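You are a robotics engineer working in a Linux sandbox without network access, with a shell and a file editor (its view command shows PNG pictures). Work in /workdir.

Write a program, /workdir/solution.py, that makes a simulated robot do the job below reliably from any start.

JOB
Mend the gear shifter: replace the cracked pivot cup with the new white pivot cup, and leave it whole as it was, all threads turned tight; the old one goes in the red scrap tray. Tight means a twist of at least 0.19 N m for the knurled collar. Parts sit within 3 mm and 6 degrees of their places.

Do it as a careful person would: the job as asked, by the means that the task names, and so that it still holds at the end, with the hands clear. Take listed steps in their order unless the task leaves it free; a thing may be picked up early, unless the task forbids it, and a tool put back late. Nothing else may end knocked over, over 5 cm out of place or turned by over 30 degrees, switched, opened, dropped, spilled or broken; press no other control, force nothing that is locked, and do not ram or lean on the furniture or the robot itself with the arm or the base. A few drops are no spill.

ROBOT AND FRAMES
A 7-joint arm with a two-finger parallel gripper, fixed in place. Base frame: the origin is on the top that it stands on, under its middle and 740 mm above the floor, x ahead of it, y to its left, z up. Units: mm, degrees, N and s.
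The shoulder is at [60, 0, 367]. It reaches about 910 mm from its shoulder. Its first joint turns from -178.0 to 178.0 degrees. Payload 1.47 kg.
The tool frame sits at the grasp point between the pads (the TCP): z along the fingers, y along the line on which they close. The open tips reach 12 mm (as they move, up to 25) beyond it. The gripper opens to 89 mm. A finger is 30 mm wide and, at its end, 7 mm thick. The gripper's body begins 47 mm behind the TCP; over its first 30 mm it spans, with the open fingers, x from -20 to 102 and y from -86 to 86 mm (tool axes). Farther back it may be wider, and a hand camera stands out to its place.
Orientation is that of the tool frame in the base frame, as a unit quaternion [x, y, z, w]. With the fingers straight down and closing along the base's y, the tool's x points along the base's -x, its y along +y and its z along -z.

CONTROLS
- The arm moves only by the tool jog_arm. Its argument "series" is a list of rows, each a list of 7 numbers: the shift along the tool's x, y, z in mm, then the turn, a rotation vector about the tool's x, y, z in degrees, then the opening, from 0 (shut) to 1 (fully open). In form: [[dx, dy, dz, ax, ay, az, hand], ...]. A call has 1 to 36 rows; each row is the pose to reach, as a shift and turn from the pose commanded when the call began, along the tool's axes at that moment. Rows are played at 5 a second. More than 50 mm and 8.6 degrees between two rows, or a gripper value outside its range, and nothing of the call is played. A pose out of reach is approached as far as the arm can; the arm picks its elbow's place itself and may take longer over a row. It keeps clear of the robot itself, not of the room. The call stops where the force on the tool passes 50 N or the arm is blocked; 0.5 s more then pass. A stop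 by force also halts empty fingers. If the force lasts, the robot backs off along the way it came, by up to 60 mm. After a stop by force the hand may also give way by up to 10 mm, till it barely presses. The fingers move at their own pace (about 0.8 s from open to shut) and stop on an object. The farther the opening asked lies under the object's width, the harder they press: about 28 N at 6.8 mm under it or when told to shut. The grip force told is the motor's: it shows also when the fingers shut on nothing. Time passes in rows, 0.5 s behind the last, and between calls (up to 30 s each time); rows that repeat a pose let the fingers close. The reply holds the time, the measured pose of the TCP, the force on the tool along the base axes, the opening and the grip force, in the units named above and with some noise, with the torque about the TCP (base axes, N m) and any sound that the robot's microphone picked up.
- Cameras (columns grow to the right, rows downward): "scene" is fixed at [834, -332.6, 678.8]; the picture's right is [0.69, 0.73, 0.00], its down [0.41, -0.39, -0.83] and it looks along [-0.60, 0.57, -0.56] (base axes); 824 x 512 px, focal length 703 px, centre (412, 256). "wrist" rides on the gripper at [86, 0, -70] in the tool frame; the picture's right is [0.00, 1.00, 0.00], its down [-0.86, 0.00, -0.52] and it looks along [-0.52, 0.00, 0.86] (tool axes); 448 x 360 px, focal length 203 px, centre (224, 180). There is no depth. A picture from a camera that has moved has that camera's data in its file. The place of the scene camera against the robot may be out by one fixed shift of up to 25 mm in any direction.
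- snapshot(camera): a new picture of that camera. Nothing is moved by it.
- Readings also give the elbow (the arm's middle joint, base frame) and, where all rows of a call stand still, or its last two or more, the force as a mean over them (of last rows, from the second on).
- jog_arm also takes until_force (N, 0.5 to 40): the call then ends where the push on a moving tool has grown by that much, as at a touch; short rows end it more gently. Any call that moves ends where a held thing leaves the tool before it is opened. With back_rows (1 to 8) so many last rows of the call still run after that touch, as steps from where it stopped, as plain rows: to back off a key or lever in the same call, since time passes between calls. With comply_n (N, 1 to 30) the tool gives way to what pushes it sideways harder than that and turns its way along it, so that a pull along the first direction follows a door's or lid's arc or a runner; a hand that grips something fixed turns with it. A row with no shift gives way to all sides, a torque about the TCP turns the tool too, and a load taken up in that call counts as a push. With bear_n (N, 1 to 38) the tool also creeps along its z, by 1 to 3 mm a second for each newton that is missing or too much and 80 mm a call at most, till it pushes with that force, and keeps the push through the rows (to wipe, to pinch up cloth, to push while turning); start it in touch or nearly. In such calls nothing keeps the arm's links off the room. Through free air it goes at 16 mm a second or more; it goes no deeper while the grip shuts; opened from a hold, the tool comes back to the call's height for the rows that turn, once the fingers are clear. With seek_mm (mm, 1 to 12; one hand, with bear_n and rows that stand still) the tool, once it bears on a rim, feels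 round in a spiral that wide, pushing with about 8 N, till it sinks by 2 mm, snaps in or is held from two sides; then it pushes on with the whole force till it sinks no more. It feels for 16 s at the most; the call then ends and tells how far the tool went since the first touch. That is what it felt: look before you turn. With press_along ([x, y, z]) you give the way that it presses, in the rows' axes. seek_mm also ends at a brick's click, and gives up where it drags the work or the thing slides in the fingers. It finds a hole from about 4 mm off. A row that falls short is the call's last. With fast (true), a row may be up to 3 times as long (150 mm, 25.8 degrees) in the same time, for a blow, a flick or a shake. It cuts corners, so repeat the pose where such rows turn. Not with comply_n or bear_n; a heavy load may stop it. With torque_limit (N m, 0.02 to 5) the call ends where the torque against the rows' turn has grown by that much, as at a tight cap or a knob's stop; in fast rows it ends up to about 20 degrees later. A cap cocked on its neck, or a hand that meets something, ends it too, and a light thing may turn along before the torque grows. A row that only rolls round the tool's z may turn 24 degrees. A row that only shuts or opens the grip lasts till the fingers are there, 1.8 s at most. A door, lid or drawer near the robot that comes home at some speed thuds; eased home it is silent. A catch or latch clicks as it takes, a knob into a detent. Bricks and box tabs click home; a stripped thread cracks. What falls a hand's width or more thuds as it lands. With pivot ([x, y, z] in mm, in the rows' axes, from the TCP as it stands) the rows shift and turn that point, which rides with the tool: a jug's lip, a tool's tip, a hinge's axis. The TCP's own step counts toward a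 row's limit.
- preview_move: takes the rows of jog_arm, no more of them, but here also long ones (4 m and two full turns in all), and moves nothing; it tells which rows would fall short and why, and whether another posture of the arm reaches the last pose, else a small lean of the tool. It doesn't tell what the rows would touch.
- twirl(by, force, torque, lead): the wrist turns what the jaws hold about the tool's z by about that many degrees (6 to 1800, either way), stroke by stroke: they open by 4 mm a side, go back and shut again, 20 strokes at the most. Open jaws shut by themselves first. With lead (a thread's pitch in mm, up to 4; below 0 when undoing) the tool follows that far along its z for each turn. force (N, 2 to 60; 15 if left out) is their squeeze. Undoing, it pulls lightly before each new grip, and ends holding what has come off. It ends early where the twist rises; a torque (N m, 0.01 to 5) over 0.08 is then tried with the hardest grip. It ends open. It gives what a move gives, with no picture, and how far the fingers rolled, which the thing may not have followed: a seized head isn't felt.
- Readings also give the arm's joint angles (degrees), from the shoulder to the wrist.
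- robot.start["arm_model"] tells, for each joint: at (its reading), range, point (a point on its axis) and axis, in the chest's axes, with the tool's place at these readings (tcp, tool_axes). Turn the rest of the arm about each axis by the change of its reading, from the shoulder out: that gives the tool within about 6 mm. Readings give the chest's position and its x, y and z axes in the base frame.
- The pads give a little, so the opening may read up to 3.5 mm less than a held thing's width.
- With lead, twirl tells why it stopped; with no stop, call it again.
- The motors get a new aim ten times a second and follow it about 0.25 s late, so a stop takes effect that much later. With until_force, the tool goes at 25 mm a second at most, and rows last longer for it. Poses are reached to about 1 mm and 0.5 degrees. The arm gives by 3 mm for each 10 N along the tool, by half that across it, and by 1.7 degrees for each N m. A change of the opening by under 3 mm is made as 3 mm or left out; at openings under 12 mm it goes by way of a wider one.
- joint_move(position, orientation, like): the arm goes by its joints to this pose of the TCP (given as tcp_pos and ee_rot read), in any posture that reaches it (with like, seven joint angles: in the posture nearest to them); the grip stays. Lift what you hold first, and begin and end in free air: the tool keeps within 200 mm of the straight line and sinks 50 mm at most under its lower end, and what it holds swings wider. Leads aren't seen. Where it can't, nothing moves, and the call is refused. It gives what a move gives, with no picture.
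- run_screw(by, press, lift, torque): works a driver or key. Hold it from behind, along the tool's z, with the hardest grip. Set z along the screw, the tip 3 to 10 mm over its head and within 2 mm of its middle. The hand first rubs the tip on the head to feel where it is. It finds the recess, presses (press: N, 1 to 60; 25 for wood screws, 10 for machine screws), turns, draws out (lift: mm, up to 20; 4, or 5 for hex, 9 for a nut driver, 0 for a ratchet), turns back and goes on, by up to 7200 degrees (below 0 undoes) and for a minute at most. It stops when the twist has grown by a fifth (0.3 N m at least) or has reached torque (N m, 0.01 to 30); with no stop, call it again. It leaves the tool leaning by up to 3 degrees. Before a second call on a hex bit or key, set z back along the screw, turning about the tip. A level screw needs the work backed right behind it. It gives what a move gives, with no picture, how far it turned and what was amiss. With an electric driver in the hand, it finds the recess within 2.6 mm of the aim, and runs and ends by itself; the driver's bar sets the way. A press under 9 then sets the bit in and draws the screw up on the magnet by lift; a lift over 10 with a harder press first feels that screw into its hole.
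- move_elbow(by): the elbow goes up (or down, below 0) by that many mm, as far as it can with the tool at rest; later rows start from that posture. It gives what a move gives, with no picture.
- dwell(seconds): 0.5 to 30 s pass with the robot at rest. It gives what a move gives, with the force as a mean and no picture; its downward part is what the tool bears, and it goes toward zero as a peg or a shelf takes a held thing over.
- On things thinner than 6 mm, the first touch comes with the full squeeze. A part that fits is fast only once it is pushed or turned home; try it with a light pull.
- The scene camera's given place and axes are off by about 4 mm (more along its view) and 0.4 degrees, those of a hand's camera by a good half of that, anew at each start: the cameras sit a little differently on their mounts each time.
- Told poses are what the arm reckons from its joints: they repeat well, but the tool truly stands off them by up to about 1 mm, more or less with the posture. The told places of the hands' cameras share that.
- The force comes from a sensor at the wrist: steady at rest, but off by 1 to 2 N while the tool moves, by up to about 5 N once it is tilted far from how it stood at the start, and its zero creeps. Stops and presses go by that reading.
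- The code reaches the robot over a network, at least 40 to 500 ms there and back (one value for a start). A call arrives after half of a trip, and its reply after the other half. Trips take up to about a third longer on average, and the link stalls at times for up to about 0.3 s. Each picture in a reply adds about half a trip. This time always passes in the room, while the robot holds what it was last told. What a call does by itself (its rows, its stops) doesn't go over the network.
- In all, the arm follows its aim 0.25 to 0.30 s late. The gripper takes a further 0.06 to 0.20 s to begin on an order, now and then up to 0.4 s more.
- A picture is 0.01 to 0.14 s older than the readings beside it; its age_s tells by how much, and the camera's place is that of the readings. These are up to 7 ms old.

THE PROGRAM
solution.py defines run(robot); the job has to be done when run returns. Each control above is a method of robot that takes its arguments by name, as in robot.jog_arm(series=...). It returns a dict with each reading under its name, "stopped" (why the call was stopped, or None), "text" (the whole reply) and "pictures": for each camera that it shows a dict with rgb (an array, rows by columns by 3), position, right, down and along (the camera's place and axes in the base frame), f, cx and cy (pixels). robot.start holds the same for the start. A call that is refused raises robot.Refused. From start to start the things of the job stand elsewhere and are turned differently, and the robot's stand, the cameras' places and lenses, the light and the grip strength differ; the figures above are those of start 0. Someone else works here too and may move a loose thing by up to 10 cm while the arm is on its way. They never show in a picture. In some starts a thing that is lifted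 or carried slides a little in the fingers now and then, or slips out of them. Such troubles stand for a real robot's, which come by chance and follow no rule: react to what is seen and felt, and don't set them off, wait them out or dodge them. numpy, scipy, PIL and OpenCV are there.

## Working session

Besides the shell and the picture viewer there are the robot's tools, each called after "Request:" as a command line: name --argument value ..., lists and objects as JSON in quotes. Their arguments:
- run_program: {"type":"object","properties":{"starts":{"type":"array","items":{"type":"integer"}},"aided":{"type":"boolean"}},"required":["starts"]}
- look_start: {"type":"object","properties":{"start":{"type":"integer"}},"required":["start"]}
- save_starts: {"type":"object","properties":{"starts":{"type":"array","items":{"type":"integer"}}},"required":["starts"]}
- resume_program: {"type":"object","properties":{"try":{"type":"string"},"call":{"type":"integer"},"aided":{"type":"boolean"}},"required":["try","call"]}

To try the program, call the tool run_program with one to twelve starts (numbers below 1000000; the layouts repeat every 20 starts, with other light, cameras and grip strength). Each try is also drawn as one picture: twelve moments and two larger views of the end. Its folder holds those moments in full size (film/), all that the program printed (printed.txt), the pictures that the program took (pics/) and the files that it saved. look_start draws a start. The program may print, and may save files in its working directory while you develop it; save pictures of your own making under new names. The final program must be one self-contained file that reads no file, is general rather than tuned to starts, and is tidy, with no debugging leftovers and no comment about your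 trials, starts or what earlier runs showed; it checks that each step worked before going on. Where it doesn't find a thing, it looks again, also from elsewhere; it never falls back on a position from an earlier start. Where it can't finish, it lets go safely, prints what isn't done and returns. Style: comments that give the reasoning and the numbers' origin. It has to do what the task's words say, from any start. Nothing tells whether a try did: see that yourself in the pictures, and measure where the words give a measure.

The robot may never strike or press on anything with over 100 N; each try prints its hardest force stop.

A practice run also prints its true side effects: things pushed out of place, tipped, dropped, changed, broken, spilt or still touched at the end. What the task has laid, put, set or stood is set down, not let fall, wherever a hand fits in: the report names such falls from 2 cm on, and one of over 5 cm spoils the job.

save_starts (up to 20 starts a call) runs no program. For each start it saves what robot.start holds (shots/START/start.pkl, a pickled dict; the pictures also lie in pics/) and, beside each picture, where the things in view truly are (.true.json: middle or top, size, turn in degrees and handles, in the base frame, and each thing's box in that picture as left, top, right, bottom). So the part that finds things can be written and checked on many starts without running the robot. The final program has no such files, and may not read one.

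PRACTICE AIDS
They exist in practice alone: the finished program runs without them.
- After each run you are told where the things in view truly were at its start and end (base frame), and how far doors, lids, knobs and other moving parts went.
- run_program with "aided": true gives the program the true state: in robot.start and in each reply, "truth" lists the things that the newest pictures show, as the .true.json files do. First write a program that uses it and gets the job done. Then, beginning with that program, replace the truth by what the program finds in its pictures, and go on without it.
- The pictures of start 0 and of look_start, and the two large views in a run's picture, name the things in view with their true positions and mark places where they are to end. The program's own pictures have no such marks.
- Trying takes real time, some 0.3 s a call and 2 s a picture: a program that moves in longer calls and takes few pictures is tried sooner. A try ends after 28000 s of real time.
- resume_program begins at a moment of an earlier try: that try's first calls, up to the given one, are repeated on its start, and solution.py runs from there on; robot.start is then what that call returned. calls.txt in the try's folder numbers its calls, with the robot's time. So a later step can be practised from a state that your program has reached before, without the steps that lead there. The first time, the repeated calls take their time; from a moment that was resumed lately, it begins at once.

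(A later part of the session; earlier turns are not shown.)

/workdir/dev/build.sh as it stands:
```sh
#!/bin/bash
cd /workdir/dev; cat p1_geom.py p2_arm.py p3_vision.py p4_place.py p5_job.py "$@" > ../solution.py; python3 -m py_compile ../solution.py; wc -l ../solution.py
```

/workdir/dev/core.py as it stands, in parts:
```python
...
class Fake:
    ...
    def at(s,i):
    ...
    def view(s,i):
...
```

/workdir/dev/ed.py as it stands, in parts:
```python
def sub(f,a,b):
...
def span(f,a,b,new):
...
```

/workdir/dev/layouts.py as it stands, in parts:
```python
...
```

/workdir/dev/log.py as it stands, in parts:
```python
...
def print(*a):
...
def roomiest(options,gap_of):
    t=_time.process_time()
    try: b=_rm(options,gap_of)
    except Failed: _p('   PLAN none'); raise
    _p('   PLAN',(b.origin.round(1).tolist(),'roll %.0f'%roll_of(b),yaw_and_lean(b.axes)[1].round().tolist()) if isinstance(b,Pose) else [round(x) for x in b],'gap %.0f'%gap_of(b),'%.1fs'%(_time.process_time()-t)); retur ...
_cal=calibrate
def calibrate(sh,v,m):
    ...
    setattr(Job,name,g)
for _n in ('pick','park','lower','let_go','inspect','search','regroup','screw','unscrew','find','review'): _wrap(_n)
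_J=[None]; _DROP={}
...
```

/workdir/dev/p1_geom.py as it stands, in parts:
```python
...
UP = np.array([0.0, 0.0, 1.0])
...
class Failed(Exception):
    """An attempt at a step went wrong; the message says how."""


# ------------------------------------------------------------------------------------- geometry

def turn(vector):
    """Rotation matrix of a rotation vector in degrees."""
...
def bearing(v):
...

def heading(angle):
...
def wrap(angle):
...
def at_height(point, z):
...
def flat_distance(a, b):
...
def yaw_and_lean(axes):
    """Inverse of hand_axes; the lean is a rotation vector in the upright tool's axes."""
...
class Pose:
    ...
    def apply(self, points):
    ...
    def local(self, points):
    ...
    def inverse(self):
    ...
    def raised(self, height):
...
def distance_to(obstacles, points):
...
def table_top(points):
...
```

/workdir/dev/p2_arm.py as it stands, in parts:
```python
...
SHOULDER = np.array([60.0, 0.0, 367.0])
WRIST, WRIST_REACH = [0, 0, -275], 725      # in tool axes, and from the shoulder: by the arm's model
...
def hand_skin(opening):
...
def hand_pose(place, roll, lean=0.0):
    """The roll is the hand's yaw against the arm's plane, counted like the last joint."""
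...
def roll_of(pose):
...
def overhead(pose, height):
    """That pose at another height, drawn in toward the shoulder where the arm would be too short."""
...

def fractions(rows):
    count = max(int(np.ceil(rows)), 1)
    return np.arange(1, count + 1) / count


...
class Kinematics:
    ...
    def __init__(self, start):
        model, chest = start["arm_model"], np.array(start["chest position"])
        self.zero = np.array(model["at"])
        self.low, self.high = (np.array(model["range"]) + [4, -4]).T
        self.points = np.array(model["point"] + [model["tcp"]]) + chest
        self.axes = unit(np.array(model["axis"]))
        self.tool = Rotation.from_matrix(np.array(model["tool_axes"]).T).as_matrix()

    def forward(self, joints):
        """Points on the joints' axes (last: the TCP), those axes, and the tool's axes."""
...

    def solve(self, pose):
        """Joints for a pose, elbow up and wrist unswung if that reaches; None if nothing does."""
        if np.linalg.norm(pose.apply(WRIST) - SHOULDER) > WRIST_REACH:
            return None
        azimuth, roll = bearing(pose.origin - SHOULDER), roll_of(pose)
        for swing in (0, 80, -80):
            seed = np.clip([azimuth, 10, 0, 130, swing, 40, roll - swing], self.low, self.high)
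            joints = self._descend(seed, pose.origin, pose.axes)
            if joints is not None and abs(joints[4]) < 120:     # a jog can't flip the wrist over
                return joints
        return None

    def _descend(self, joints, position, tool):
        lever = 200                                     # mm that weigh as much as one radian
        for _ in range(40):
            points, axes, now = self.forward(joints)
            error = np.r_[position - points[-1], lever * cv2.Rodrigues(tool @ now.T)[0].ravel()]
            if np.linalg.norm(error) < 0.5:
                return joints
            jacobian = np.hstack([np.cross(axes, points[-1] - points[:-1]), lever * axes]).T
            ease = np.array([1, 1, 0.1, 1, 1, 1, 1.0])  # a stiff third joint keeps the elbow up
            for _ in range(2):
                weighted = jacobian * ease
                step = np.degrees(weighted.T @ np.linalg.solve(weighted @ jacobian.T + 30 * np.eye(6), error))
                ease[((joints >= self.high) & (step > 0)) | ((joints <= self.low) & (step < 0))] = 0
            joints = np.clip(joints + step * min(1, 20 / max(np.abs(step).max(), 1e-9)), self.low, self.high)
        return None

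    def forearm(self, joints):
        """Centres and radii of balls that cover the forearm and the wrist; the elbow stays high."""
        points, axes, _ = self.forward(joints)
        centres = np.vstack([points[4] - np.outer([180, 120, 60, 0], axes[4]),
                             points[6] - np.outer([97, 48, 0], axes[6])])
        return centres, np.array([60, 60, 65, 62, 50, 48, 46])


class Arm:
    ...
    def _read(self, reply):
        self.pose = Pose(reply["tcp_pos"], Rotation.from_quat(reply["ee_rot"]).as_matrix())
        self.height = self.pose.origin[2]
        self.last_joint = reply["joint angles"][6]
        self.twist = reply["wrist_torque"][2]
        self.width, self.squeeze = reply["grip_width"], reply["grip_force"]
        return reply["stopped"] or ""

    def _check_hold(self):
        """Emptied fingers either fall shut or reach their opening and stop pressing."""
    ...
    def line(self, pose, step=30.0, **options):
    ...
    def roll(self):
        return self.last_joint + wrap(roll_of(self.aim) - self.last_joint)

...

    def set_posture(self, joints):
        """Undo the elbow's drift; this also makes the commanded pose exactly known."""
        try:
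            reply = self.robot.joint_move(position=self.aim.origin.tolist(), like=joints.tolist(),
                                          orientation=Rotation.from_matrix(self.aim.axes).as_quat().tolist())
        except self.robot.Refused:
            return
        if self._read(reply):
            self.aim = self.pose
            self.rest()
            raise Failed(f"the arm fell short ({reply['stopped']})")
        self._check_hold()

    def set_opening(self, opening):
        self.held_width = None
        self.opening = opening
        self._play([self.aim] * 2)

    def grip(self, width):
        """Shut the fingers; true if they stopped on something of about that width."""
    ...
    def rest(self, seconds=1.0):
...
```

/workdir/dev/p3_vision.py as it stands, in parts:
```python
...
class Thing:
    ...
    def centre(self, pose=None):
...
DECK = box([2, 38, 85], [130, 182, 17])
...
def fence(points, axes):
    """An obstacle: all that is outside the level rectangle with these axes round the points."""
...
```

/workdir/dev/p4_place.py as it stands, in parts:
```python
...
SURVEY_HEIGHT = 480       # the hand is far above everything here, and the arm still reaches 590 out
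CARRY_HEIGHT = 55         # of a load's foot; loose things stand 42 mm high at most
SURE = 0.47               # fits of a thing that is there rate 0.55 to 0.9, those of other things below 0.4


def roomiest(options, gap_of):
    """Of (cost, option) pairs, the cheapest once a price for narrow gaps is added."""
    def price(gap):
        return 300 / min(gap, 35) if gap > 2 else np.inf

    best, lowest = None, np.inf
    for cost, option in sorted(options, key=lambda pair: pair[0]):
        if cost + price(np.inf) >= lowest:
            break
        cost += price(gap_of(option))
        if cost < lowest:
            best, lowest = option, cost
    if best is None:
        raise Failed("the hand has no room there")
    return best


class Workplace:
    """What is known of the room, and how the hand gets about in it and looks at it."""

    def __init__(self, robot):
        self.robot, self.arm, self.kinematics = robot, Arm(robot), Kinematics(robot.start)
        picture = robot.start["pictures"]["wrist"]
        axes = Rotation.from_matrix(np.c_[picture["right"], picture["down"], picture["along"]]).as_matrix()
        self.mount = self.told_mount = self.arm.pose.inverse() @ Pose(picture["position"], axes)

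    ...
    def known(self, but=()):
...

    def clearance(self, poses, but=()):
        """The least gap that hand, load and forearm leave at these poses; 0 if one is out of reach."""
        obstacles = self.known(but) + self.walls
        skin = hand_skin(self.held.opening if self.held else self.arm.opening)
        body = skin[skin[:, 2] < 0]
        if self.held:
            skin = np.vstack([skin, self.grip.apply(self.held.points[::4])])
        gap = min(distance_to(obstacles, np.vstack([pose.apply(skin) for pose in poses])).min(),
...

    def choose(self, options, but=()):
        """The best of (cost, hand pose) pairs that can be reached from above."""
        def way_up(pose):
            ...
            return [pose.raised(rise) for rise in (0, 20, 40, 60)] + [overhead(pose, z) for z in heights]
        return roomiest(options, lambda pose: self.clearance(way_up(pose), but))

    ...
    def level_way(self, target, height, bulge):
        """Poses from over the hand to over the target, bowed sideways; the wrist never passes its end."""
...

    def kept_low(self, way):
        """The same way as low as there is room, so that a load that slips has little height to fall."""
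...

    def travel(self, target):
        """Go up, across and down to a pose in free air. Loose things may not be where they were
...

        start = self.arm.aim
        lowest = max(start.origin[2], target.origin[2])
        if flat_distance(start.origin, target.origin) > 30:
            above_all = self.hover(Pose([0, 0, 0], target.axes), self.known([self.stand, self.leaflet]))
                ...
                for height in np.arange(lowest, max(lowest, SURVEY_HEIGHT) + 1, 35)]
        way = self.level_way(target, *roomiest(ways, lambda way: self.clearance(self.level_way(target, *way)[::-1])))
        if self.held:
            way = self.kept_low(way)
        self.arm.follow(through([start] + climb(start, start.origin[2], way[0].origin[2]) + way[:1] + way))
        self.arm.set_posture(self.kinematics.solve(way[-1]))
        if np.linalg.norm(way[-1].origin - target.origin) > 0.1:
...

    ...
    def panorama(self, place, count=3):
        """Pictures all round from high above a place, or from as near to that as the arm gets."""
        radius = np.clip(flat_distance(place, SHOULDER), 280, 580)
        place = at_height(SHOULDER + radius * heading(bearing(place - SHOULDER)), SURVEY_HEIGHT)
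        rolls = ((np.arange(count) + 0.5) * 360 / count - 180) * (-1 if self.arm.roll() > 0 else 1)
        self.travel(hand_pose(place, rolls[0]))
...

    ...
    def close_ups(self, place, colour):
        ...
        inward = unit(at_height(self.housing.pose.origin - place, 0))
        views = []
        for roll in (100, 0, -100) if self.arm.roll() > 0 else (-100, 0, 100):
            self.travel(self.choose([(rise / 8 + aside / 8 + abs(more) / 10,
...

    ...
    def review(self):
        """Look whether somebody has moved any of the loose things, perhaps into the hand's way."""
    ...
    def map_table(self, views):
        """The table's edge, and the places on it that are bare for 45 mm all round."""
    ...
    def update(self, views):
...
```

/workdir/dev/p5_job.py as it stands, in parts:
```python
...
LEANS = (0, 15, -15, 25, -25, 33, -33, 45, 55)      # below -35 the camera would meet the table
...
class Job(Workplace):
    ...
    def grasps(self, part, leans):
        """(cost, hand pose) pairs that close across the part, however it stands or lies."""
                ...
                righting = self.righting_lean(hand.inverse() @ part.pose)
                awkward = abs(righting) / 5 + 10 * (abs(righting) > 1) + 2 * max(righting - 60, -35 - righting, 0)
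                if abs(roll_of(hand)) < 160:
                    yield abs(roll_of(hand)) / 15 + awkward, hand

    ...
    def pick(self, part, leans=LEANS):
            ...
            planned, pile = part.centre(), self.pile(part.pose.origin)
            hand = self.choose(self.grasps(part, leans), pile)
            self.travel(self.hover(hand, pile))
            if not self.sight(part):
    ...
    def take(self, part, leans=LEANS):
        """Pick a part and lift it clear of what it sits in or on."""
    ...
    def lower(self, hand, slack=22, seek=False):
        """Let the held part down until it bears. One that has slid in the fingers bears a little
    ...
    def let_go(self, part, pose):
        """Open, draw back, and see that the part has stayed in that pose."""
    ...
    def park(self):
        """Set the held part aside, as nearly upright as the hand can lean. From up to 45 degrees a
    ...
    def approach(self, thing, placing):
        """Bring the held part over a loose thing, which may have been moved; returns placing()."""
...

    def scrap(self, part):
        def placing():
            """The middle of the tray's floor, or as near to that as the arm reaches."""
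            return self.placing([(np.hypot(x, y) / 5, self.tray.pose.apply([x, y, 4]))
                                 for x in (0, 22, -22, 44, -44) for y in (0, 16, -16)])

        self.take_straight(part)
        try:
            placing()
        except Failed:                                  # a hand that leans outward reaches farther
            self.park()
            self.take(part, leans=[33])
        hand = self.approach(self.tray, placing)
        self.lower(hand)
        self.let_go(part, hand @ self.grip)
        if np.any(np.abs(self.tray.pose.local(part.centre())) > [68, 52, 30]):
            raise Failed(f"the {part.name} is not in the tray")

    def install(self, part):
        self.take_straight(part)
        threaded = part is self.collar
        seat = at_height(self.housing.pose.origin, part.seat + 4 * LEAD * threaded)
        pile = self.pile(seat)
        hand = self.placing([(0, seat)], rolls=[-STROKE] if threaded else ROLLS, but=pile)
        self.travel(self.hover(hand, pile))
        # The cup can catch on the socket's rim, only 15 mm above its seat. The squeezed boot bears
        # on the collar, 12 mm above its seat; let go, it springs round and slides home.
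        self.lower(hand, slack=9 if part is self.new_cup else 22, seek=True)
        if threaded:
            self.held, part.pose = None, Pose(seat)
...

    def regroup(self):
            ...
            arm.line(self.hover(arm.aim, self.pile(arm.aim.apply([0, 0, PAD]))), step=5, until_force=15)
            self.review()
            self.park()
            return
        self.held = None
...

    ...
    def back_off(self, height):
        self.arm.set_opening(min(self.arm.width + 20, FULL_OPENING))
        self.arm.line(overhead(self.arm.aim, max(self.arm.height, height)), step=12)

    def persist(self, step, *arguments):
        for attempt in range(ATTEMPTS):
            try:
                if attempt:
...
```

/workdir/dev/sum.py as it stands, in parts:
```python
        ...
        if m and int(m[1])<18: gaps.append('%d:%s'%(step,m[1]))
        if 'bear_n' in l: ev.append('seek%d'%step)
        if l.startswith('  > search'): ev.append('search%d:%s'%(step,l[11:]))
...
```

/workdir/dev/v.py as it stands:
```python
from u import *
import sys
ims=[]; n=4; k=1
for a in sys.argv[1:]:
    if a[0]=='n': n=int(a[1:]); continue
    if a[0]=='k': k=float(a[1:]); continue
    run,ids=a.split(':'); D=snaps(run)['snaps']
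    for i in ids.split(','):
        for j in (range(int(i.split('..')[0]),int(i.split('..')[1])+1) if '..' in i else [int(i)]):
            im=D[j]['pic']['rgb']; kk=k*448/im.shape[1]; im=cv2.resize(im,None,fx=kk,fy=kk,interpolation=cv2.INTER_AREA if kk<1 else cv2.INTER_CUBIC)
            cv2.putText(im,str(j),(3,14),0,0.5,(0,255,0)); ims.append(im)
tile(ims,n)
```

```bash
cd /workdir/runs; grep -B1 -h "REFUSED" 01*/log.txt | cut -c1-330 | head -40; grep -c " joint " 015*/log.txt; cd ../dev; sed -i 's/01\[23\]\*/01[45]*/' t6.py; python3 t6.py | head -16
```

```text
#222 jog_a  t 444.3 [205.8, -255.0, 319.1] yaw -18 lean 0 -33 F [-0.2, 0.3, -0.2] Tz -0.04 w 49.6 0.0 q [-90, -54, 9, 166, 44, 60, 94]
#223 joint_move REFUSED it found no way there; nothing moved
--
#157 jog_a  t 343.1 [91.6, -698.0, 178.6] yaw 138 lean 0 -0 F [0.4, -0.5, -0.3] Tz 0.0 w 49.9 0.1 q [68, -74, -113, 50, -63, 84, -25]
#158 joint_move REFUSED it found no way there; nothing moved
--
#175 jog_a  t 339.0 [216.7, -257.0, 287.4] yaw 3 lean -0 -25 F [0.2, 0.1, -0.2] Tz -0.01 w 50.0 0.1 q [-56, -40, -18, 161, 17, 51, 97]
#176 joint_move REFUSED it found no way there; nothing moved
--
#274 jog_a  t 525.6 [368.8, -44.4, 95.6] yaw -125 lean -0 55 F [0.0, 0.3, -0.8] Tz -0.02 w 29.5 24.7 q [64, -51, -117, 160, 26, 16, -136]
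#275 joint_move REFUSED it found no way there; nothing moved
--
#199 jog_a  t 373.6 [638.5, 45.6, 173.5] yaw -130 lean 0 65 F [0.3, -1.0, -1.3] Tz 0.14 w 11.9 24.0 q [-76, 77, 69, 128, -10, 1, -82]
#200 joint_move REFUSED it found no way there; nothing moved
--
#71 jog_a  t 135.8 [145.0, -594.3, 100.4] yaw 98 lean 0 55 F [0.0, -0.4, 0.4] Tz 0.0 w 48.0 25.8 q [-45, 44, -35, 117, 169, 30, -145]
#72 joint_move REFUSED it found no way there; nothing moved
--
#236 jog_a  t 459.5 [258.4, -62.2, 124.3] yaw 163 lean -0 0 F [0.1, -0.3, 0.3] Tz -0.01 w 20.0 0.0 q [-26, -25, 15, 181, 16, 24, -9]
#237 joint_move REFUSED it found no way there; nothing moved
--
#239 jog_a  t 464.3 [258.0, -62.2, 124.6] yaw -97 lean -0 0 F [0.1, -0.1, -0.1] Tz -0.01 w 20.0 0.1 q [-27, -25, 17, 181, 18, 24, -111]
#240 joint_move REFUSED it found no way there; nothing moved
--
#243 jog_a  t 474.6 [268.2, -79.1, 123.8] yaw 159 lean 0 0 F [-0.2, -0.2, 0.0] Tz -0.01 w 50.9 0.0 q [-43, -22, 33, 177, 30, 24, -19]
#244 joint_move REFUSED it found no way there; nothing moved
--
#277 jog_a  t 536.6 [257.3, -62.4, 100.0] yaw 163 lean -0 0 F [0.1, -0.6, -0.5] Tz -0.02 w 29.6 28.3 q [-20, -14, 3, 181, 3, 12, -2] stops so far: 1
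#278 joint_move REFUSED it found no way there; nothing moved
--
#333 jog_a  t 793.6 [397.1, -66.7, 262.2] yaw 168 lean -0 55 F [0.8, 0.7, 0.3] Tz -0.11 w 30.1 27.7 q [22, -54, -60, 175, -135, 23, 94]
#334 joint_move REFUSED it found no way there; nothing moved
--
#338 jog_a  t 811.6 [469.3, 109.4, 160.3] yaw 45 lean -0 0 F [0.2, -0.3, -0.2] Tz 0.0 w 30.1 28.0 q [126, -24, -112, 136, -35, 41, 175]
#339 joint_move REFUSED it found no way there; nothing moved
--
#353 jog_a  t 852.4 [457.4, -87.1, 99.9] yaw 168 lean 0 54 F [0.3, 0.6, 0.3] Tz -0.09 w 30.1 27.7 q [58, -90, -123, 158, -175, 52, 77] out of reach, approached as far as the arm can: row 9 (row 9: joint 5 at its end (1 is at the shoulder); short
#354 joint_move REFUSED it found no way there; nothing moved
--
#139 jog_a  t 271.2 [259.9, -62.5, 102.2] yaw 162 lean 0 0 F [-0.1, 0.3, 0.3] Tz 0.0 w 30.0 27.3 q [1, -15, -30, 180, -30, 15, 18]
015_start120/log.txt:19
015_start121/log.txt:19
015_start122/log.txt:19
015_start123/log.txt:24
015_start124/log.txt:26
015_start128/log.txt:16
015_start131/log.txt:19
015_start135/log.txt:22
015_start137/log.txt:12
015_start62/log.txt:19
015_start66/log.txt:18
015_start70/log.txt:24
856
(250, -9, 151, 'tart101', 5, '', '[363.9, -53.4, 196.5]', 5.3, np.float64(230.0))
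(236, -86, 0, 'tart118', 5, '', '[369.1, 64.3, 190.6]', 4.7, np.float64(188.0))
(209, -8, 66, 'tart106', 5, '', '[138.9, -495.8, 183.7]', 5.4, np.float64(146.0))
(192, 0, 74, 'tart107', 1, '', '[490.8, -70.1, 179.1]', 4.7, np.float64(165.0))
(161, -126, 0, 'tart109', 1, 'held', '[458.6, 202.6, 100.5]', 3.7, np.float64(123.0))
(150, 0, 290, 'tart102', 3, '', '[632.8, 134.2, 480.0]', 4.0, np.float64(150.0))
(148, 0, 286, 'tart114', 3, '', '[518.4, -369.8, 480.1]', 4.0, np.float64(149.0))
(148, 0, 284, 'tart102', 3, '', '[633.0, 133.8, 479.8]', 3.8, np.float64(149.0))
(147, 0, 285, 'tart102', 3, '', '[632.8, 134.1, 479.5]', 3.9, np.float64(150.0))
(146, 0, 284, 'tart114', 3, '', '[517.9, -369.2, 479.9]', 3.9, np.float64(149.0))
(146, -119, 0, 'tart109', 8, 'held', '[479.1, 202.6, 99.9]', 3.9, np.float64(105.0))
(67, -82, 0, 'tart106', 5, '', '[-133.8, -374.1, 175.7]', 3.1, np.float64(80.0))

(161, -126, 0, 'tart109', 1, 'held', '[458.6, 202.6, 100.5]', 3.7, np.float64(123.0))
(146, -119, 0, 'tart109', 8, 'held', '[479.1, 202.6, 99.9]', 3.9, np.float64(105.0))
```

```bash
cd /workdir/runs; for r in 101 102 114 106; do echo == $r; grep -n "T shift lever\|T .*ring\|INJECT lever\|< inspect" 014_start$r/log.txt | awk '/INJECT lever/{f=1} f' | head -14 | cut -c1-150; done; cd ../dev; python3 v.py n3 k1 014_start101:68..70 014_start102:24..26 014_start114:18..20 014_start106:71..73
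```

```text
== 101
558:>>> INJECT lever foot 55 [491.4, 102.2, 160.2]
573:      T shift lever [460.0, 111.0, 13.0] 69.0 86 [-7.0, 33.0]
574:      T blue seat ring [436.0, 114.0, 15.0] 109.0 90 [0.0, 30.0]
590:  < inspect True [376.8, 96.4, 14.7] tilt 90.0 yaw 17
621:  < inspect False [376.8, 96.4, 14.7] tilt 90.0 yaw 17
651:  < inspect False [376.8, 96.4, 14.7] tilt 90.0 yaw 17
681:  < inspect False [376.8, 96.4, 14.7] tilt 90.0 yaw 17
736:  < inspect False [376.8, 96.4, 14.7] tilt 90.0 yaw 17
766:  < inspect False [376.8, 96.4, 14.7] tilt 90.0 yaw 17
796:  < inspect False [376.8, 96.4, 14.7] tilt 90.0 yaw 17
851:  < inspect False [376.8, 96.4, 14.7] tilt 90.0 yaw 17
881:  < inspect False [376.8, 96.4, 14.7] tilt 90.0 yaw 17
911:  < inspect False [376.8, 96.4, 14.7] tilt 90.0 yaw 17
966:  < inspect False [376.8, 96.4, 14.7] tilt 90.0 yaw 17
== 102
235:>>> INJECT lever foot 95 [488.3, 47.9, 200.3]
250:      T shift lever [551.0, 42.0, 13.0] -79.0 88 [-3.0, 28.0]
251:      T blue seat ring [555.0, 41.0, 15.0] -102.0 90 [-2.0, 32.0]
268:  < inspect True [492.5, 46.8, 14.7] tilt 90.0 yaw -6
318:      T shift lever [653.0, 65.0, 142.0] 56.0 9 [77.0, 208.0]
319:      T blue seat ring [654.0, 66.0, 141.0] 29.0 2 [135.0, 148.0]
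330:      T shift lever [762.0, 144.0, 12.0] 120.0 96 [-13.0, 36.0]
331:      T blue seat ring [832.0, 194.0, 6.0] -148.0 180 [0.0, 12.0]
356:  < inspect False [650.5, 60.0, 4.0] tilt 0.0 yaw 141
386:  < inspect False [650.5, 60.0, 4.0] tilt 0.0 yaw 141
416:  < inspect False [650.5, 60.0, 4.0] tilt 0.0 yaw 141
446:  < inspect False [650.5, 60.0, 4.0] tilt 0.0 yaw 141
504:  < inspect False [650.5, 60.0, 4.0] tilt 0.0 yaw 141
534:  < inspect False [650.5, 60.0, 4.0] tilt 0.0 yaw 141
== 114
178:>>> INJECT lever foot 75 [468.3, -311.8, 180.1]
193:      T shift lever [549.0, -389.0, 13.0] -130.0 88 [-6.0, 32.0]
194:      T blue seat ring [555.0, -394.0, 15.0] -133.0 90 [-6.0, 36.0]
213:  < inspect True [509.5, -352.7, 14.7] tilt 90.0 yaw -42
249:      T shift lever [594.0, -433.0, 12.0] 152.0 96 [-8.0, 31.0]
265:  < inspect False [521.5, -372.3, 0.0] tilt 0.0 yaw 0
341:  < inspect False [521.5, -372.3, 0.0] tilt 0.0 yaw 0
417:  < inspect False [521.5, -372.3, 0.0] tilt 0.0 yaw 0
== 106
268:>>> INJECT lever foot 105 [-10.2, -380.1, 210.3]
276:      T shift lever [-10.0, -380.0, 102.0] -86.0 1 [37.0, 166.0]
277:      T blue seat ring [-10.0, -380.0, 101.0] -87.0 0 [95.0, 107.0]
302:      T shift lever [9.0, -651.0, 150.0] -80.0 0 [85.0, 214.0]
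303:      T blue seat ring [9.0, -651.0, 148.0] -82.0 0 [142.0, 155.0]
312:      T shift lever [10.0, -651.0, 68.0] -80.0 0 [4.0, 133.0]
313:      T blue seat ring [10.0, -651.0, 67.0] -82.0 0 [61.0, 73.0]
417:  < inspect True [200.6, -441.8, 29.0] tilt 180.0 yaw -0
486:  < inspect True [-127.4, -361.1, 15.1] tilt 90.0 yaw -118
568:>>> INJECT lever foot 94 [-2.0, -487.7, 199.2]
583:      T shift lever [-7.0, -490.0, 38.0] -160.0 58 [-11.0, 86.0]
584:      T blue seat ring [-6.0, -491.0, 36.0] -167.0 63 [16.0, 57.0]
600:  < inspect False [-1.9, -487.8, 0.0] tilt 0.0 yaw 0
632:  < inspect False [-1.9, -487.8, 0.0] tilt 0.0 yaw 0
```

View /workdir/dev/a.png

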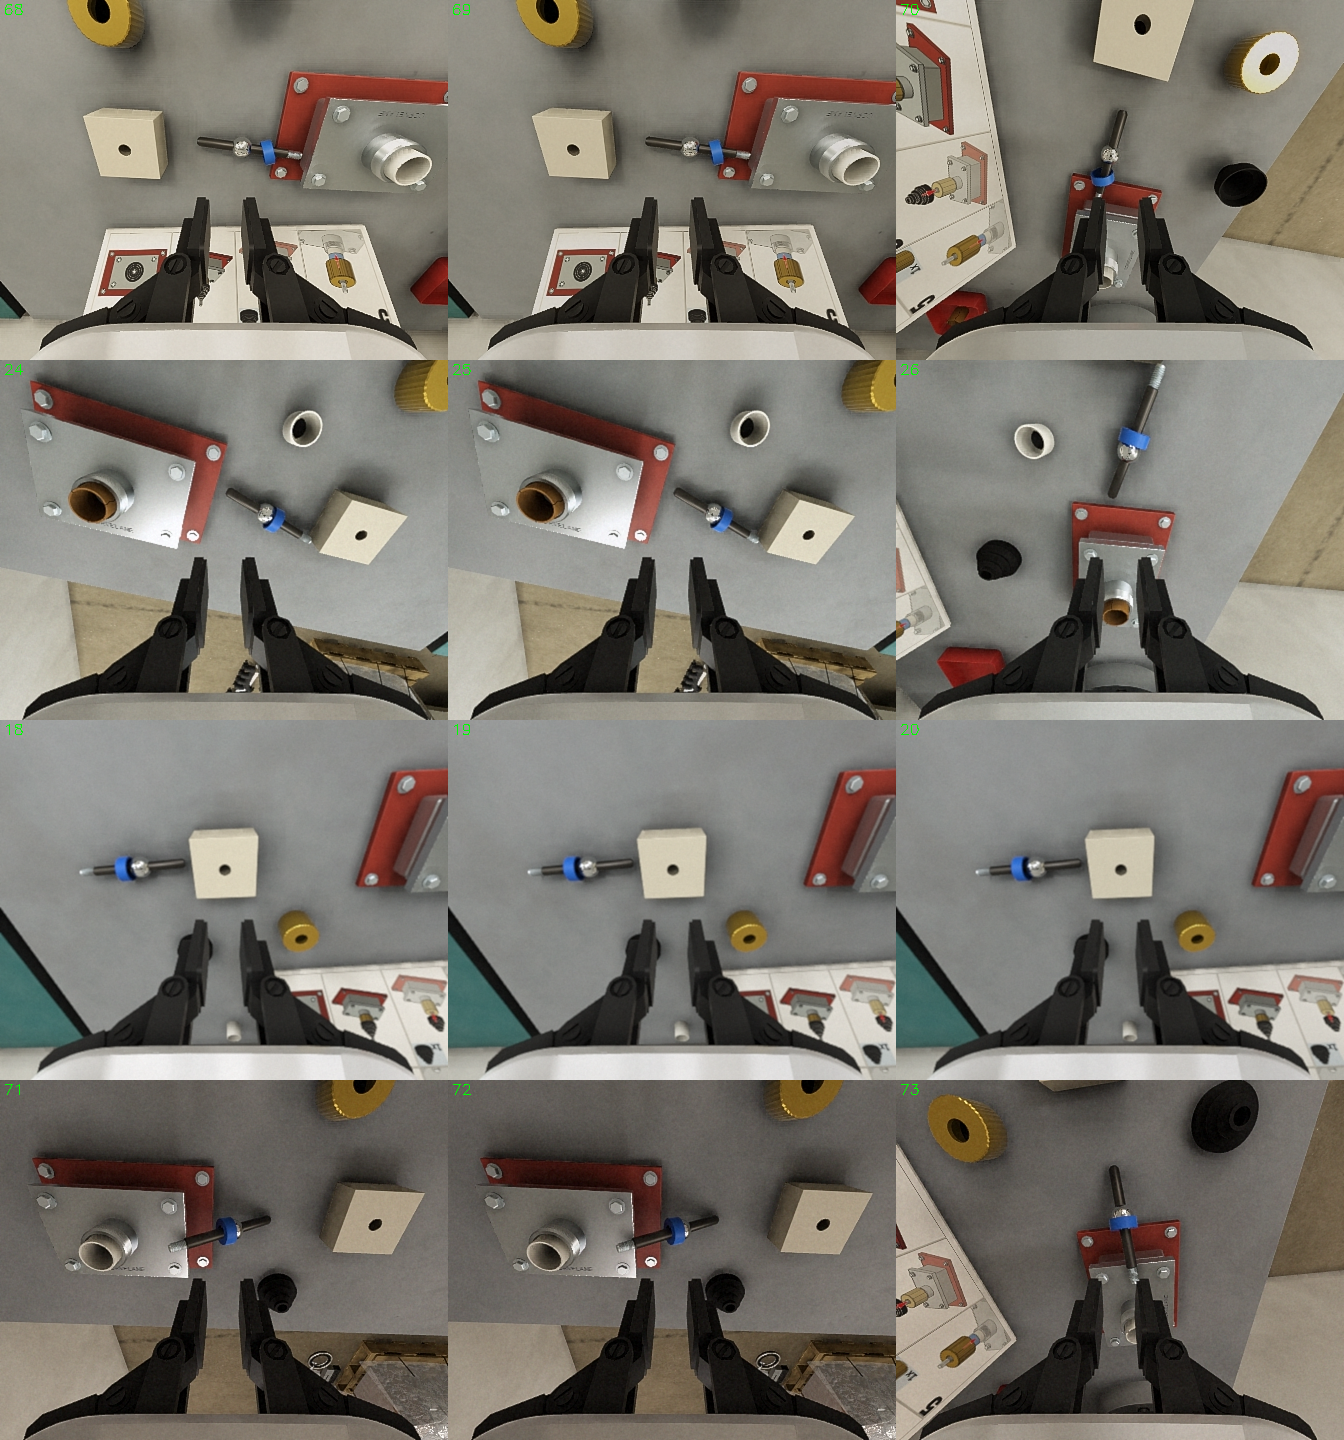

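```bash
cd /workdir/dev; mkdir -p old/v15; cp p*.py log.py old/v15/; cat > e1.py <<'E'
from ed import *
sub('p1_geom.py','''    """An attempt at a step went wrong; the message says how."""
''','''    """An attempt at a step went wrong; the message says how."""


class NoRoom(Failed):
    """None of the hand poses or ways that were weighed is both clear and in reach."""
''')
f='p2_arm.py'
sub(f,'''(np.array(model["range"]) + [4, -4]).T''','''np.array(model["range"]).T''')
span(f,'    def solve(self, pose):','    def forearm(','''    def solve(self, pose):
        """Joints for a pose, with the elbow up; None if the arm can't take it with some leeway."""
        if np.linalg.norm(pose.apply(WRIST) - SHOULDER) > WRIST_REACH:
            return None
        azimuth, roll = bearing(pose.origin - SHOULDER), roll_of(pose)
        for swing in (0, 80, -80):
            joints = self._descend(np.array([azimuth, 10, 0, 130, swing, 40, roll - swing]), pose)
            if joints is not None and self.leeway(joints) > 0:
                return joints
        return None

    def _descend(self, joints, pose):
        radian = 200                                    # mm that weigh as much as one radian
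        give = np.array([1, 1, 0.1, 1, 1, 1, 1])        # a stiff third joint keeps the elbow up
        for _ in range(40):
            points, axes, tool = self.forward(joints)
            error = np.r_[pose.origin - points[-1], radian * cv2.Rodrigues(pose.axes @ tool.T)[0].ravel()]
            if np.linalg.norm(error) < 0.5:
                return joints
            jacobian = np.hstack([np.cross(axes, points[-1] - points[:-1]), radian * axes]).T
            weighted = jacobian * give
            step = np.degrees(weighted.T @ np.linalg.solve(weighted @ jacobian.T + 30 * np.eye(6), error))
            joints = joints + step * min(1, 20 / max(np.abs(step).max(), 1e-9))
        return None

    def leeway(self, joints):
        """How far a posture is from trouble, roughly in mm of the hand's travel: from a joint's
        end, and from an elbow or wrist that has swung over, which no jog brings back."""
        to_end = np.minimum(joints - self.low, self.high - joints).min()
        wrist_bend = min(joints[5], joints[5] * np.cos(np.radians(joints[4])))
        return min(5 * (to_end - 1), 2 * (wrist_bend + 20), 135 - abs(joints[4]), 90 - abs(joints[2]))

''')
sub(f,'''        self.last_joint = reply["joint angles"][6]
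''','''        self.joints = np.array(reply["joint angles"])
''')
sub(f,'self.last_joint + wrap(roll_of(self.aim) - self.last_joint)','self.joints[6] + wrap(roll_of(self.aim) - self.joints[6])')
span(f,'    def set_posture(','    def set_opening(','''    def set_posture(self, pose, joints):
        """Go by the joints. False if the robot refuses, as it does where there is little room."""
        try:
            reply = self.robot.joint_move(position=pose.origin.tolist(), like=joints.tolist(),
                                          orientation=Rotation.from_matrix(pose.axes).as_quat().tolist())
        except self.robot.Refused:
            return False
        stopped = self._read(reply)
        self.aim = self.pose if stopped else pose
        if stopped:
            self.rest()
            raise Failed(f"the arm fell short ({stopped})")
        self._check_hold()
        return True

''')
sub(f,'''def fractions(rows):''','''def in_easy_reach(place, height):
    """The nearest point at that height where the upright hand can roll all round."""
    radius = np.clip(flat_distance(place, SHOULDER), 280, 580)
    return at_height(SHOULDER + radius * heading(bearing(place - SHOULDER)), height)


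def fractions(rows):''')

f='p4_place.py'
sub(f,'''CARRY_HEIGHT = 55         # of a load's foot; loose things stand 42 mm high at most
''','')
span(f,'def roomiest(','class Workplace','''def price(gaps):
    """What the gaps along a way cost. 35 mm is ample; 10 mm is worth a long detour."""
    if min(gaps) <= 2:
        return np.inf
    prices = 200 / np.minimum(gaps, 35) - 200 / 35
    return prices.max() + prices.mean()


def roomiest(options, tightness):
    """Of (cost, option) pairs, the cheapest once the price of its tightness is added."""
    best, lowest = None, np.inf
    for cost, option in sorted(options, key=lambda pair: pair[0]):
        if cost >= lowest:
            break
        cost += tightness(option)
        if cost < lowest:
            best, lowest = option, cost
    if best is None:
        raise NoRoom("the hand has no room there")
    return best


''')
span(f,'    def clearance(','    def choose(','''    def tightness(self, poses, but=()):
        """The price of the gaps that hand, load and forearm leave at these poses, and of a cramped
        posture; infinite if they meet something or are out of reach."""
        skin = hand_skin(self.held.opening if self.held else self.arm.opening)
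        body = skin[skin[:, 2] < 0]
        if self.held:
            skin = np.vstack([skin, self.grip.apply(self.held.points[::4])])
        obstacles = self.known(but) + self.walls
        cost = price([min(distance_to(obstacles, pose.apply(skin)).min(), table_top(pose.apply(body)).min())
                      for pose in poses])
        obstacles = self.known([self.stand]) + self.walls + [DECK, table_top]   # it minds its column itself
        gaps, leeways = [], []
        for pose in poses[::3]:
            joints = self.kinematics.solve(pose) if cost < np.inf else None
            if joints is None:
                return np.inf
            centres, radii = self.kinematics.forearm(joints)
            gaps.append((distance_to(obstacles, centres) - radii).min())
            leeways.append(self.kinematics.leeway(joints))
        return cost + price(gaps) + price(leeways)

''')
sub(f,'self.clearance(way_up(pose), but)','self.tightness(way_up(pose), but)')
span(f,'    def kept_low(','    def travel(','''    def kept_low(self, way, lowest):
        """The same way as low as there is room, so that a load that slips has little height to fall."""
        heights = []
        for pose in way:
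            height, allowed = pose.origin[2], self.tightness([pose]) + 2
            while height > lowest and self.tightness([overhead(pose, height - 10)]) < allowed:
                height = max(height - 10, lowest)
            heights.append(height)
        heights = ndimage.maximum_filter1d(heights, 3)      # clear between the poses as well
        return [overhead(pose, height) for pose, height in zip(way, heights)]

    def straighten(self):
        """Get out of a contorted posture; the joint move plans its own way, given some room."""
        pose = hand_pose(in_easy_reach(self.arm.aim.origin, 330), 0)
        for _ in range(3):
            if self.arm.set_posture(pose, self.kinematics.solve(pose)):
                return
            self.arm.line(self.arm.aim.raised(50))

''')
sub(f,'''        start = self.arm.aim
        lowest = max(start.origin[2], target.origin[2])
''','''        if self.kinematics.leeway(self.arm.joints) < 0:
            self.straighten()
        start = self.arm.aim
        lowest = max(start.origin[2], target.origin[2])
''')
sub(f,'self.clearance(self.level_way(target, *way)[::-1])','self.tightness(self.level_way(target, *way)[::-1])')
sub(f,'way = self.kept_low(way)','way = self.kept_low(way, min(start.origin[2], target.origin[2]))')
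sub(f,'self.arm.set_posture(self.kinematics.solve(way[-1]))','self.arm.set_posture(way[-1], self.kinematics.solve(way[-1]))   # undoes the elbow\'s drift')
sub(f,'''        radius = np.clip(flat_distance(place, SHOULDER), 280, 580)
        place = at_height(SHOULDER + radius * heading(bearing(place - SHOULDER)), SURVEY_HEIGHT)
''','''        place = in_easy_reach(place, SURVEY_HEIGHT)
''')
sub(f,'''        views = []
        for roll in (100, 0''','''        place = place + (self.held.pinch if self.held else 0) * UP
        views = []
        for roll in (100, 0''')

f='p5_job.py'
sub(f,'''                awkward = abs(righting) / 5 + 10 * (abs(righting) > 1) + 2 * max(righting - 60, -35 - righting, 0)
''','''                awkward = (abs(righting) / 5 + 10 * (abs(righting) > 1) + abs(lean) / 8
                           + 2 * max(righting - 95, -35 - righting, 0))
''')
sub(f,'''            hand = self.choose(self.grasps(part, leans), pile)
''','''            hand = self.choose(self.grasps(part, leans if len(pile) == 1 else [0]), pile)
''')
span(f,'    def scrap(','    def install(','''    def scrap(self, part):
        def placing():
            """The middle of the tray's floor, or as near to that as the arm gets with ease."""
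            return self.placing([(np.hypot(x, y) / 5, self.tray.pose.apply([x, y, 4]))
                                 for x in (0, 22, -22, 44, -44) for y in (0, 16, -16)], lean)

        def in_tray():
            return np.all(np.abs(self.tray.pose.local(part.centre())) < [68, 52, 30])

        try:
            self.take(part)
        except NoRoom:
            if in_tray():                               # it has slipped into a corner
                return
            raise
        lean = yaw_and_lean(self.arm.aim.axes)[1][1]
        try:
            placing()
        except NoRoom:                                  # a hand that leans reaches farther
            lean = 33
            self.park()
            self.take(part, [lean])
        hand = self.approach(self.tray, placing)
        self.lower(hand)
        self.let_go(part, hand @ self.grip)
        if not in_tray():
            raise Failed(f"the {part.name} is not in the tray")

''')
sub(f,'''            except Failed:
                continue
''','''            except NoRoom:
                continue
''')
sub(f,'''            self.review()
            self.park()
''','''            self.bare = self.bare[np.linalg.norm((self.bare - arm.aim.origin)[:, :2], axis=1) > 90]
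            self.park()                                 # elsewhere: something may have been put here
''')
sub(f,'''        self.arm.line(overhead(self.arm.aim, max(self.arm.height, height)), step=12)
''','''        try:
            self.arm.line(overhead(self.arm.aim, max(self.arm.height, height)), step=12)
        except Failed:
            self.straighten()
''')
sub('log.py',"'gap %.0f'%gap_of(b)","'tight %.0f'%gap_of(b)")
sub('log.py',"'find','review')","'find','review','straighten')")
sub('sum.py',"""r'gap (\\d+)',l)
        if m and int(m[1])<18""","""r'tight (\\d+)',l)
        if m and int(m[1])>14""")
sub('sum.py',"""        if 'bear_n' in l""","""        if l.startswith('  > straighten'): ev.append('straighten%d'%step)
        if 'bear_n' in l""")
E
python3 e1.py && ./build.sh log.py
cat > t7.py <<'E'
# offline planning check on surveyed layouts
from core import *
import re
seen=set()
for f in sorted(glob.glob('/workdir/runs/01[235]*/log.txt'))[::-1]:
    r=f.split('/')[-2]; s=int(r.split('start')[1])%20
    if s in seen or (len(sys.argv)>1 and str(s) not in sys.argv[1:]): continue
    F=Fake(r)
    if 'state' not in F.D[0]: continue
    i=next(i for i,d in enumerate(F.D) if d['state']['poses']['white cup'] is not None)
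    seen.add(s); j=F.job
    k=next(i for i,d in enumerate(F.D) if d['state']['poses']['leaflet'] is not None)
    V=[F.view(n) for n in range(k-6,k)]; j=F.at(i); j.update(V); j.map_table(V)
    j.walls=[fence(np.vstack([j.table_points, j.leaflet.pose.apply([0, -1000, 0])]), j.table_axes)]
    def show(h,but=()): return '%s roll %.0f lean %.0f tight %.0f q %s'%(h.origin.round().astype(int),roll_of(h),yaw_and_lean(h.axes)[1][1],j.tightness([h],but),j.kinematics.solve(h).round().astype(int))
    t=time.time(); j.arm.opening=51
    try: o=show(j.choose(j.grasps(j.new_cup,LEANS),[j.new_cup]),[j.new_cup])
    except NoRoom: o='none'
    print(s,r,'cup',o,'%.1fs'%(time.time()-t))
    j.held=j.old_cup; j.grip=hand_pose(j.old_cup.pose.apply([0,0,45]),0).inverse()@j.old_cup.pose; t=time.time()
    try:
        h=j.placing([(np.hypot(x, y) / 5, j.tray.pose.apply([x, y, 4])) for x in (0, 22, -22, 44, -44) for y in (0, 16, -16)],0); o=show(h)+str(j.tray.pose.local(h.origin).round())
    except NoRoom: o='none'
    print('              tray',o,'%.1fs'%(time.time()-t))
E
python3 t7.py
```

```text
1585 ../solution.py
10 015_start70 cup [428 -84  45] roll 0 lean 0 tight 0 q [-13  23   0 146   0  10   0] 0.3s
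              tray [243 266  49] roll 75 lean 0 tight 17 q [ 55  18   0 157   0   5  75][-22.  -0.  49.] 7.5s
6 015_start66 cup [ 140 -495   45] roll 0 lean 0 tight 0 q [-81  36   0 120   0  24   0] 0.3s
              tray [276 -63  49] roll -15 lean 0 tight 13 q [-16  11   0 175   0  -6 -15][ -0. -16.  49.] 8.5s
2 015_start62 cup [540 142  45] roll 0 lean 0 tight 0 q [ 16  36   0 120   0  24   0] 0.3s
              tray [ 62 310  49] roll 0 lean 0 tight 3 q [ 90  17   0 160   0   4   0][ 0.  0. 49.] 0.1s
17 015_start137 cup [ -13 -280   43] roll 134 lean -25 tight 106 q [-112   18    3  156  119   21   12] 4.7s
              tray [ 484 -569   49] roll -15 lean 0 tight 64 q [-53  75   0  44   0  61 -15][-44.  -0.  49.] 7.3s
15 015_start135 cup [268 131  45] roll -105 lean 0 tight 3 q [  32   14    0  171    0   -5 -105] 0.8s
              tray [639 414  49] roll -15 lean 0 tight 54 q [ 36  76   0  42   0  62 -15][-44.   0.  49.] 7.3s
11 015_start131 cup [ 387 -107   45] roll -60 lean 0 tight 3 q [-18  20   0 153   0   7 -60] 0.6s
              tray [228 283  49] roll 0 lean 0 tight 4 q [ 59  18   0 156   0   6   0][ 0.  0. 49.] 0.2s
8 015_start128 cup [  93 -698   45] roll -60 lean 0 tight 0 q [-87  70   0  53   0  57 -60] 0.5s
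              tray [274 -84  49] roll -15 lean 0 tight 27 q [-21  11   0 174   0  -5 -15][-22. -16.  49.] 8.2s
4 015_start124 cup [ 208 -514   45] roll -15 lean 0 tight 5 q [-74  40   0 112   0  28 -15] 0.5s
              tray [274 -84  49] roll -15 lean 0 tight 27 q [-21  11   0 174   0  -5 -15][-22. -16.  49.] 8.1s
3 015_start123 cup [ 672 -256   45] roll 0 lean 0 tight 2 q [-23  61   0  71   0  48   0] 0.4s
              tray [240 263  49] roll 75 lean 0 tight 17 q [ 56  17   0 158   0   5  75][-22.   0.  49.] 7.4s
1 015_start121 cup [469 191  45] roll -15 lean 0 tight 3 q [ 25  31   0 131   0  18 -15] 0.4s
              tray [ 12 357  49] roll 0 lean 0 tight 4 q [ 98  21   0 150   0   9   0][ 0.  0. 49.] 0.2s
0 015_start120 cup [529 185  45] roll 0 lean 0 tight 0 q [ 22  36   0 119   0  24   0] 0.3s
              tray [ 61 361  49] roll 0 lean 0 tight 3 q [ 90  21   0 150   0   9   0][ 0.  0. 49.] 0.1s
19 013_start79 cup [606 245  45] roll 0 lean 0 tight 0 q [24 49  0 94  0 37  0] 0.3s
              tray [ 63 359  49] roll 0 lean 0 tight 3 q [ 90  21   0 150   0   9   0][ 0.  0. 49.] 0.1s
16 013_start76 cup [  98 -614   45] roll 75 lean 0 tight 0 q [-86  52   0  89   0  39  75] 0.6s
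              tray [275 -82  49] roll -15 lean 0 tight 27 q [-21  11   0 174   0  -5 -15][-22. -16.  49.] 8.0s
13 013_start73 cup [542 167  45] roll 0 lean 0 tight 0 q [ 19  37   0 118   0  25   0] 0.3s
              tray [ 61 311  49] roll 0 lean 0 tight 3 q [ 90  17   0 159   0   4   0][ 0.  0. 49.] 0.1s
7 013_start67 cup [ 216 -257   43] roll 119 lean -25 tight 2 q [-68  19   4 154  98  22  17] 3.1s
              tray [ 764 -144   49] roll 75 lean 0 tight 23 q [-12  81   0  33   0  66  75][ 22. -16.  49.] 7.7s
5 013_start65 cup [329 105  45] roll 0 lean 0 tight 0 q [ 21  16   0 163   0   1   0] 0.3s
              tray [766 -59  49] roll 0 lean 0 tight 18 q [-5 74  0 46  0 60  0][-22.   0.  49.] 6.2s
18 012_start58 cup [375 211  45] roll -15 lean 0 tight 14 q [ 34  24   0 146   0  10 -15] 0.8s
              tray [ 63 361  49] roll 0 lean 0 tight 3 q [ 90  21   0 150   0   9   0][ 0.  0. 49.] 0.1s
12 012_start32 cup [517  24  45] roll 0 lean 0 tight 2 q [  3  31   0 130   0  19   0] 0.4s
              tray [ 12 275  49] roll 15 lean 0 tight 11 q [100  14   0 165   0   0  15][-0. 16. 49.] 3.3s
9 012_start29 cup [606 169  45] roll 0 lean 0 tight 4 q [ 17  45   0 102   0  33   0] 0.4s
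              tray [  9 309  49] roll 0 lean 0 tight 4 q [ 99  17   0 159   0   4   0][ 0.  0. 49.] 0.2s
```

```bash
cd /workdir/dev; cat >> core.py <<'E'
def surveyed(r):
    F=Fake(r); i=next(i for i,d in enumerate(F.D) if d['state']['poses']['white cup'] is not None)
    k=next(i for i,d in enumerate(F.D) if d['state']['poses']['leaflet'] is not None)
    V=[F.view(n) for n in range(k-6,k)]; j=F.at(i); j.update(V); j.map_table(V)
    j.walls=[fence(np.vstack([j.table_points, j.leaflet.pose.apply([0, -1000, 0])]), j.table_axes)]
    return F,j
def gaps(j,h,but=()):
    skin=hand_skin(j.held.opening if j.held else j.arm.opening); nm=lambda t:getattr(t,'name','wall')
    a=min((t(h.apply(skin)).min(),nm(t)) for t in j.known(but)+j.walls); q=j.kinematics.solve(h)
    if q is None: return 'hand %.0f %s, no ik'%a
    c,r=j.kinematics.forearm(q); b=min(((t(c)-r).min(),nm(t)) for t in j.known([j.stand])+j.walls)
    return 'hand %.0f %s, arm %.0f %s, deck %.0f, lee %.0f q %s'%(*a,*b,(DECK(c)-r).min(),j.kinematics.leeway(q),q.round().astype(int))
E
cat > t8.py <<'E'
from core import *
for r in ('015_start137','014_start114'):
    F,j=surveyed(r); j.arm.opening=51; print(r,[(t.name,t.pose.origin.round()) for t in j.known()])
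    o=[]
    for c,h in j.grasps(j.new_cup,LEANS):
        g=gaps(j,h,[j.new_cup])
        if float(g.split()[1])>2: o.append((j.tightness([h],[j.new_cup]),'cost %.0f roll %.0f lean %.0f'%(c,roll_of(h),yaw_and_lean(h.axes)[1][1]),g))
    for x in sorted(o)[:16]: print('%.0f'%x[0],*x[1:])
E
python3 t8.py; python3 v.py n3 k1 015_start137:3..8
```

```text
015_start137 [("robot's stand", array([0., 0., 0.])), ('shifter', array([ 481., -183.,    0.])), ('leaflet', array([ 209., -443.,    0.])), ('scrap tray', array([ 516., -600.,    0.])), ('lever holder', array([275.,  -7.,   0.])), ('dust boot', array([ 481., -183.,  100.])), ('collar', array([ 481., -183.,   76.])), ('lever', array([ 481., -183.,   38.])), ('cracked cup', array([ 481., -183.,   66.])), ('white cup', array([  -9., -288.,    0.]))]
43 cost 21 roll -46 lean 25 hand 10 wall, arm 36 leaflet, deck 67, lee 16 q [-112   18    3  156  119   21 -168]
83 cost 26 roll 119 lean -25 hand 4 wall, arm 29 wall, deck 76, lee 33 q [-114   18    3  155   99   22   15]
83 cost 22 roll -61 lean 25 hand 4 wall, arm 29 wall, deck 76, lee 33 q [-114   18    3  155   99   22 -165]
90 cost 29 roll 118 lean -33 hand 4 wall, arm 28 wall, deck 57, lee 31 q [-121   20    2  156   98   31    8]
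99 cost 23 roll 119 lean -15 hand 5 wall, arm 11 leaflet, deck 97, lee 38 q [-107   18    6  155   94   11   29]
99 cost 19 roll -61 lean 15 hand 5 wall, arm 11 leaflet, deck 97, lee 39 q [-107   18    6  155   94   11 -151]
106 cost 27 roll 134 lean -25 hand 4 robot's stand, arm 36 leaflet, deck 67, lee 16 q [-112   18    3  156  119   21   12]
113 cost 25 roll -62 lean 33 hand 4 wall, arm 28 wall, deck 57, lee 11 q [-121   20    2  156   98   31 -172]
157 cost 6 roll 90 lean 0 hand 6 wall, arm 4 leaflet, deck 125, lee 43 q [-103   17    0  162    0    1   90]
162 cost 8 roll 120 lean 0 hand 5 wall, arm 4 leaflet, deck 125, lee 43 q [-103   17    0  162    0    1  120]
163 cost 4 roll -60 lean 0 hand 5 wall, arm 4 leaflet, deck 125, lee 43 q [-103   17    0  162    0    1  -60]
211 cost 7 roll 105 lean 0 hand 3 wall, arm 4 leaflet, deck 125, lee 43 q [-103   17    0  162    0    1  105]
213 cost 5 roll -75 lean 0 hand 3 wall, arm 4 leaflet, deck 125, lee 43 q [-103   17    0  162    0    1  -75]
inf cost 16 roll -15 lean 15 hand 6 wall, no ik
inf cost 17 roll -31 lean 15 hand 14 wall, arm -8 leaflet, deck 88, lee 0 q [-109   20   10  150  135    5 -161]
inf cost 18 roll -46 lean 15 hand 7 wall, arm 1 leaflet, deck 91, lee 22 q [-108   19    9  153  113    7 -154]
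014_start114 [("robot's stand", array([0., 0., 0.])), ('shifter', array([ 262., -135.,    0.])), ('leaflet', array([494.,  88.,   0.])), ('scrap tray', array([231., 279.,   0.])), ('lever holder', array([ 468., -312.,    0.])), ('dust boot', array([ 262., -135.,  100.])), ('collar', array([ 262., -135.,   76.])), ('lever', array([ 262., -135.,   38.])), ('cracked cup', array([ 262., -135.,   66.])), ('white cup', array([744., -30.,   0.]))]
3 cost 27 roll 89 lean -33 hand 28 leaflet, arm 56 leaflet, deck 410, lee 87 q [-14  76   3  46  32  68  64]
3 cost 27 roll -91 lean 33 hand 28 leaflet, arm 56 leaflet, deck 410, lee 87 q [ -14   76    3   46   32   68 -116]
5 cost 24 roll 89 lean -25 hand 25 leaflet, arm 33 leaflet, deck 421, lee 88 q [-12  72   2  53  26  62  68]
6 cost 24 roll -91 lean 25 hand 24 wall, arm 33 leaflet, deck 421, lee 88 q [ -12   71    2   53   26   62 -112]
9 cost 33 roll -76 lean 55 hand 20 leaflet, arm 66 leaflet, deck 377, lee 78 q [ -21   75    5   58   57   66 -126]
10 cost 30 roll -76 lean 45 hand 19 leaflet, arm 58 leaflet, deck 396, lee 85 q [ -18   70    4   63   50   58 -121]
11 cost 28 roll 104 lean -33 hand 18 leaflet, arm 41 leaflet, deck 412, lee 86 q [-14  66   4  67  39  52  69]
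11 cost 26 roll -76 lean 33 hand 18 leaflet, arm 41 leaflet, deck 412, lee 86 q [ -14   66    4   67   39   52 -111]
25 cost 23 roll -76 lean 25 hand 13 leaflet, arm 24 leaflet, deck 420, lee 87 q [ -11   64    3   68   30   49 -103]
26 cost 25 roll 104 lean -25 hand 13 leaflet, arm 24 leaflet, deck 420, lee 87 q [-11  64   3  68  30  49  77]
46 cost 32 roll -61 lean 55 hand 7 leaflet, arm 34 leaflet, deck 379, lee 64 q [ -21   65    7   78   71   50 -132]
53 cost 22 roll -105 lean 15 hand 23 wall, arm 7 leaflet, deck 428, lee 89 q [  -8   74    1   46   14   65 -116]
54 cost 20 roll 75 lean -15 hand 23 wall, arm 7 leaflet, deck 428, lee 89 q [-8 74  1 46 14 66 64]
60 cost 29 roll -61 lean 45 hand 6 leaflet, arm 29 leaflet, deck 394, lee 73 q [ -18   62    7   79   62   43 -122]
102 cost 21 roll 90 lean -15 hand 13 leaflet, arm 4 leaflet, deck 429, lee 89 q [-8 68  1 58 16 56 76]
109 cost 21 roll -90 lean 15 hand 10 wall, arm 4 leaflet, deck 429, lee 89 q [  -8   68    1   58   16   56 -104]
```

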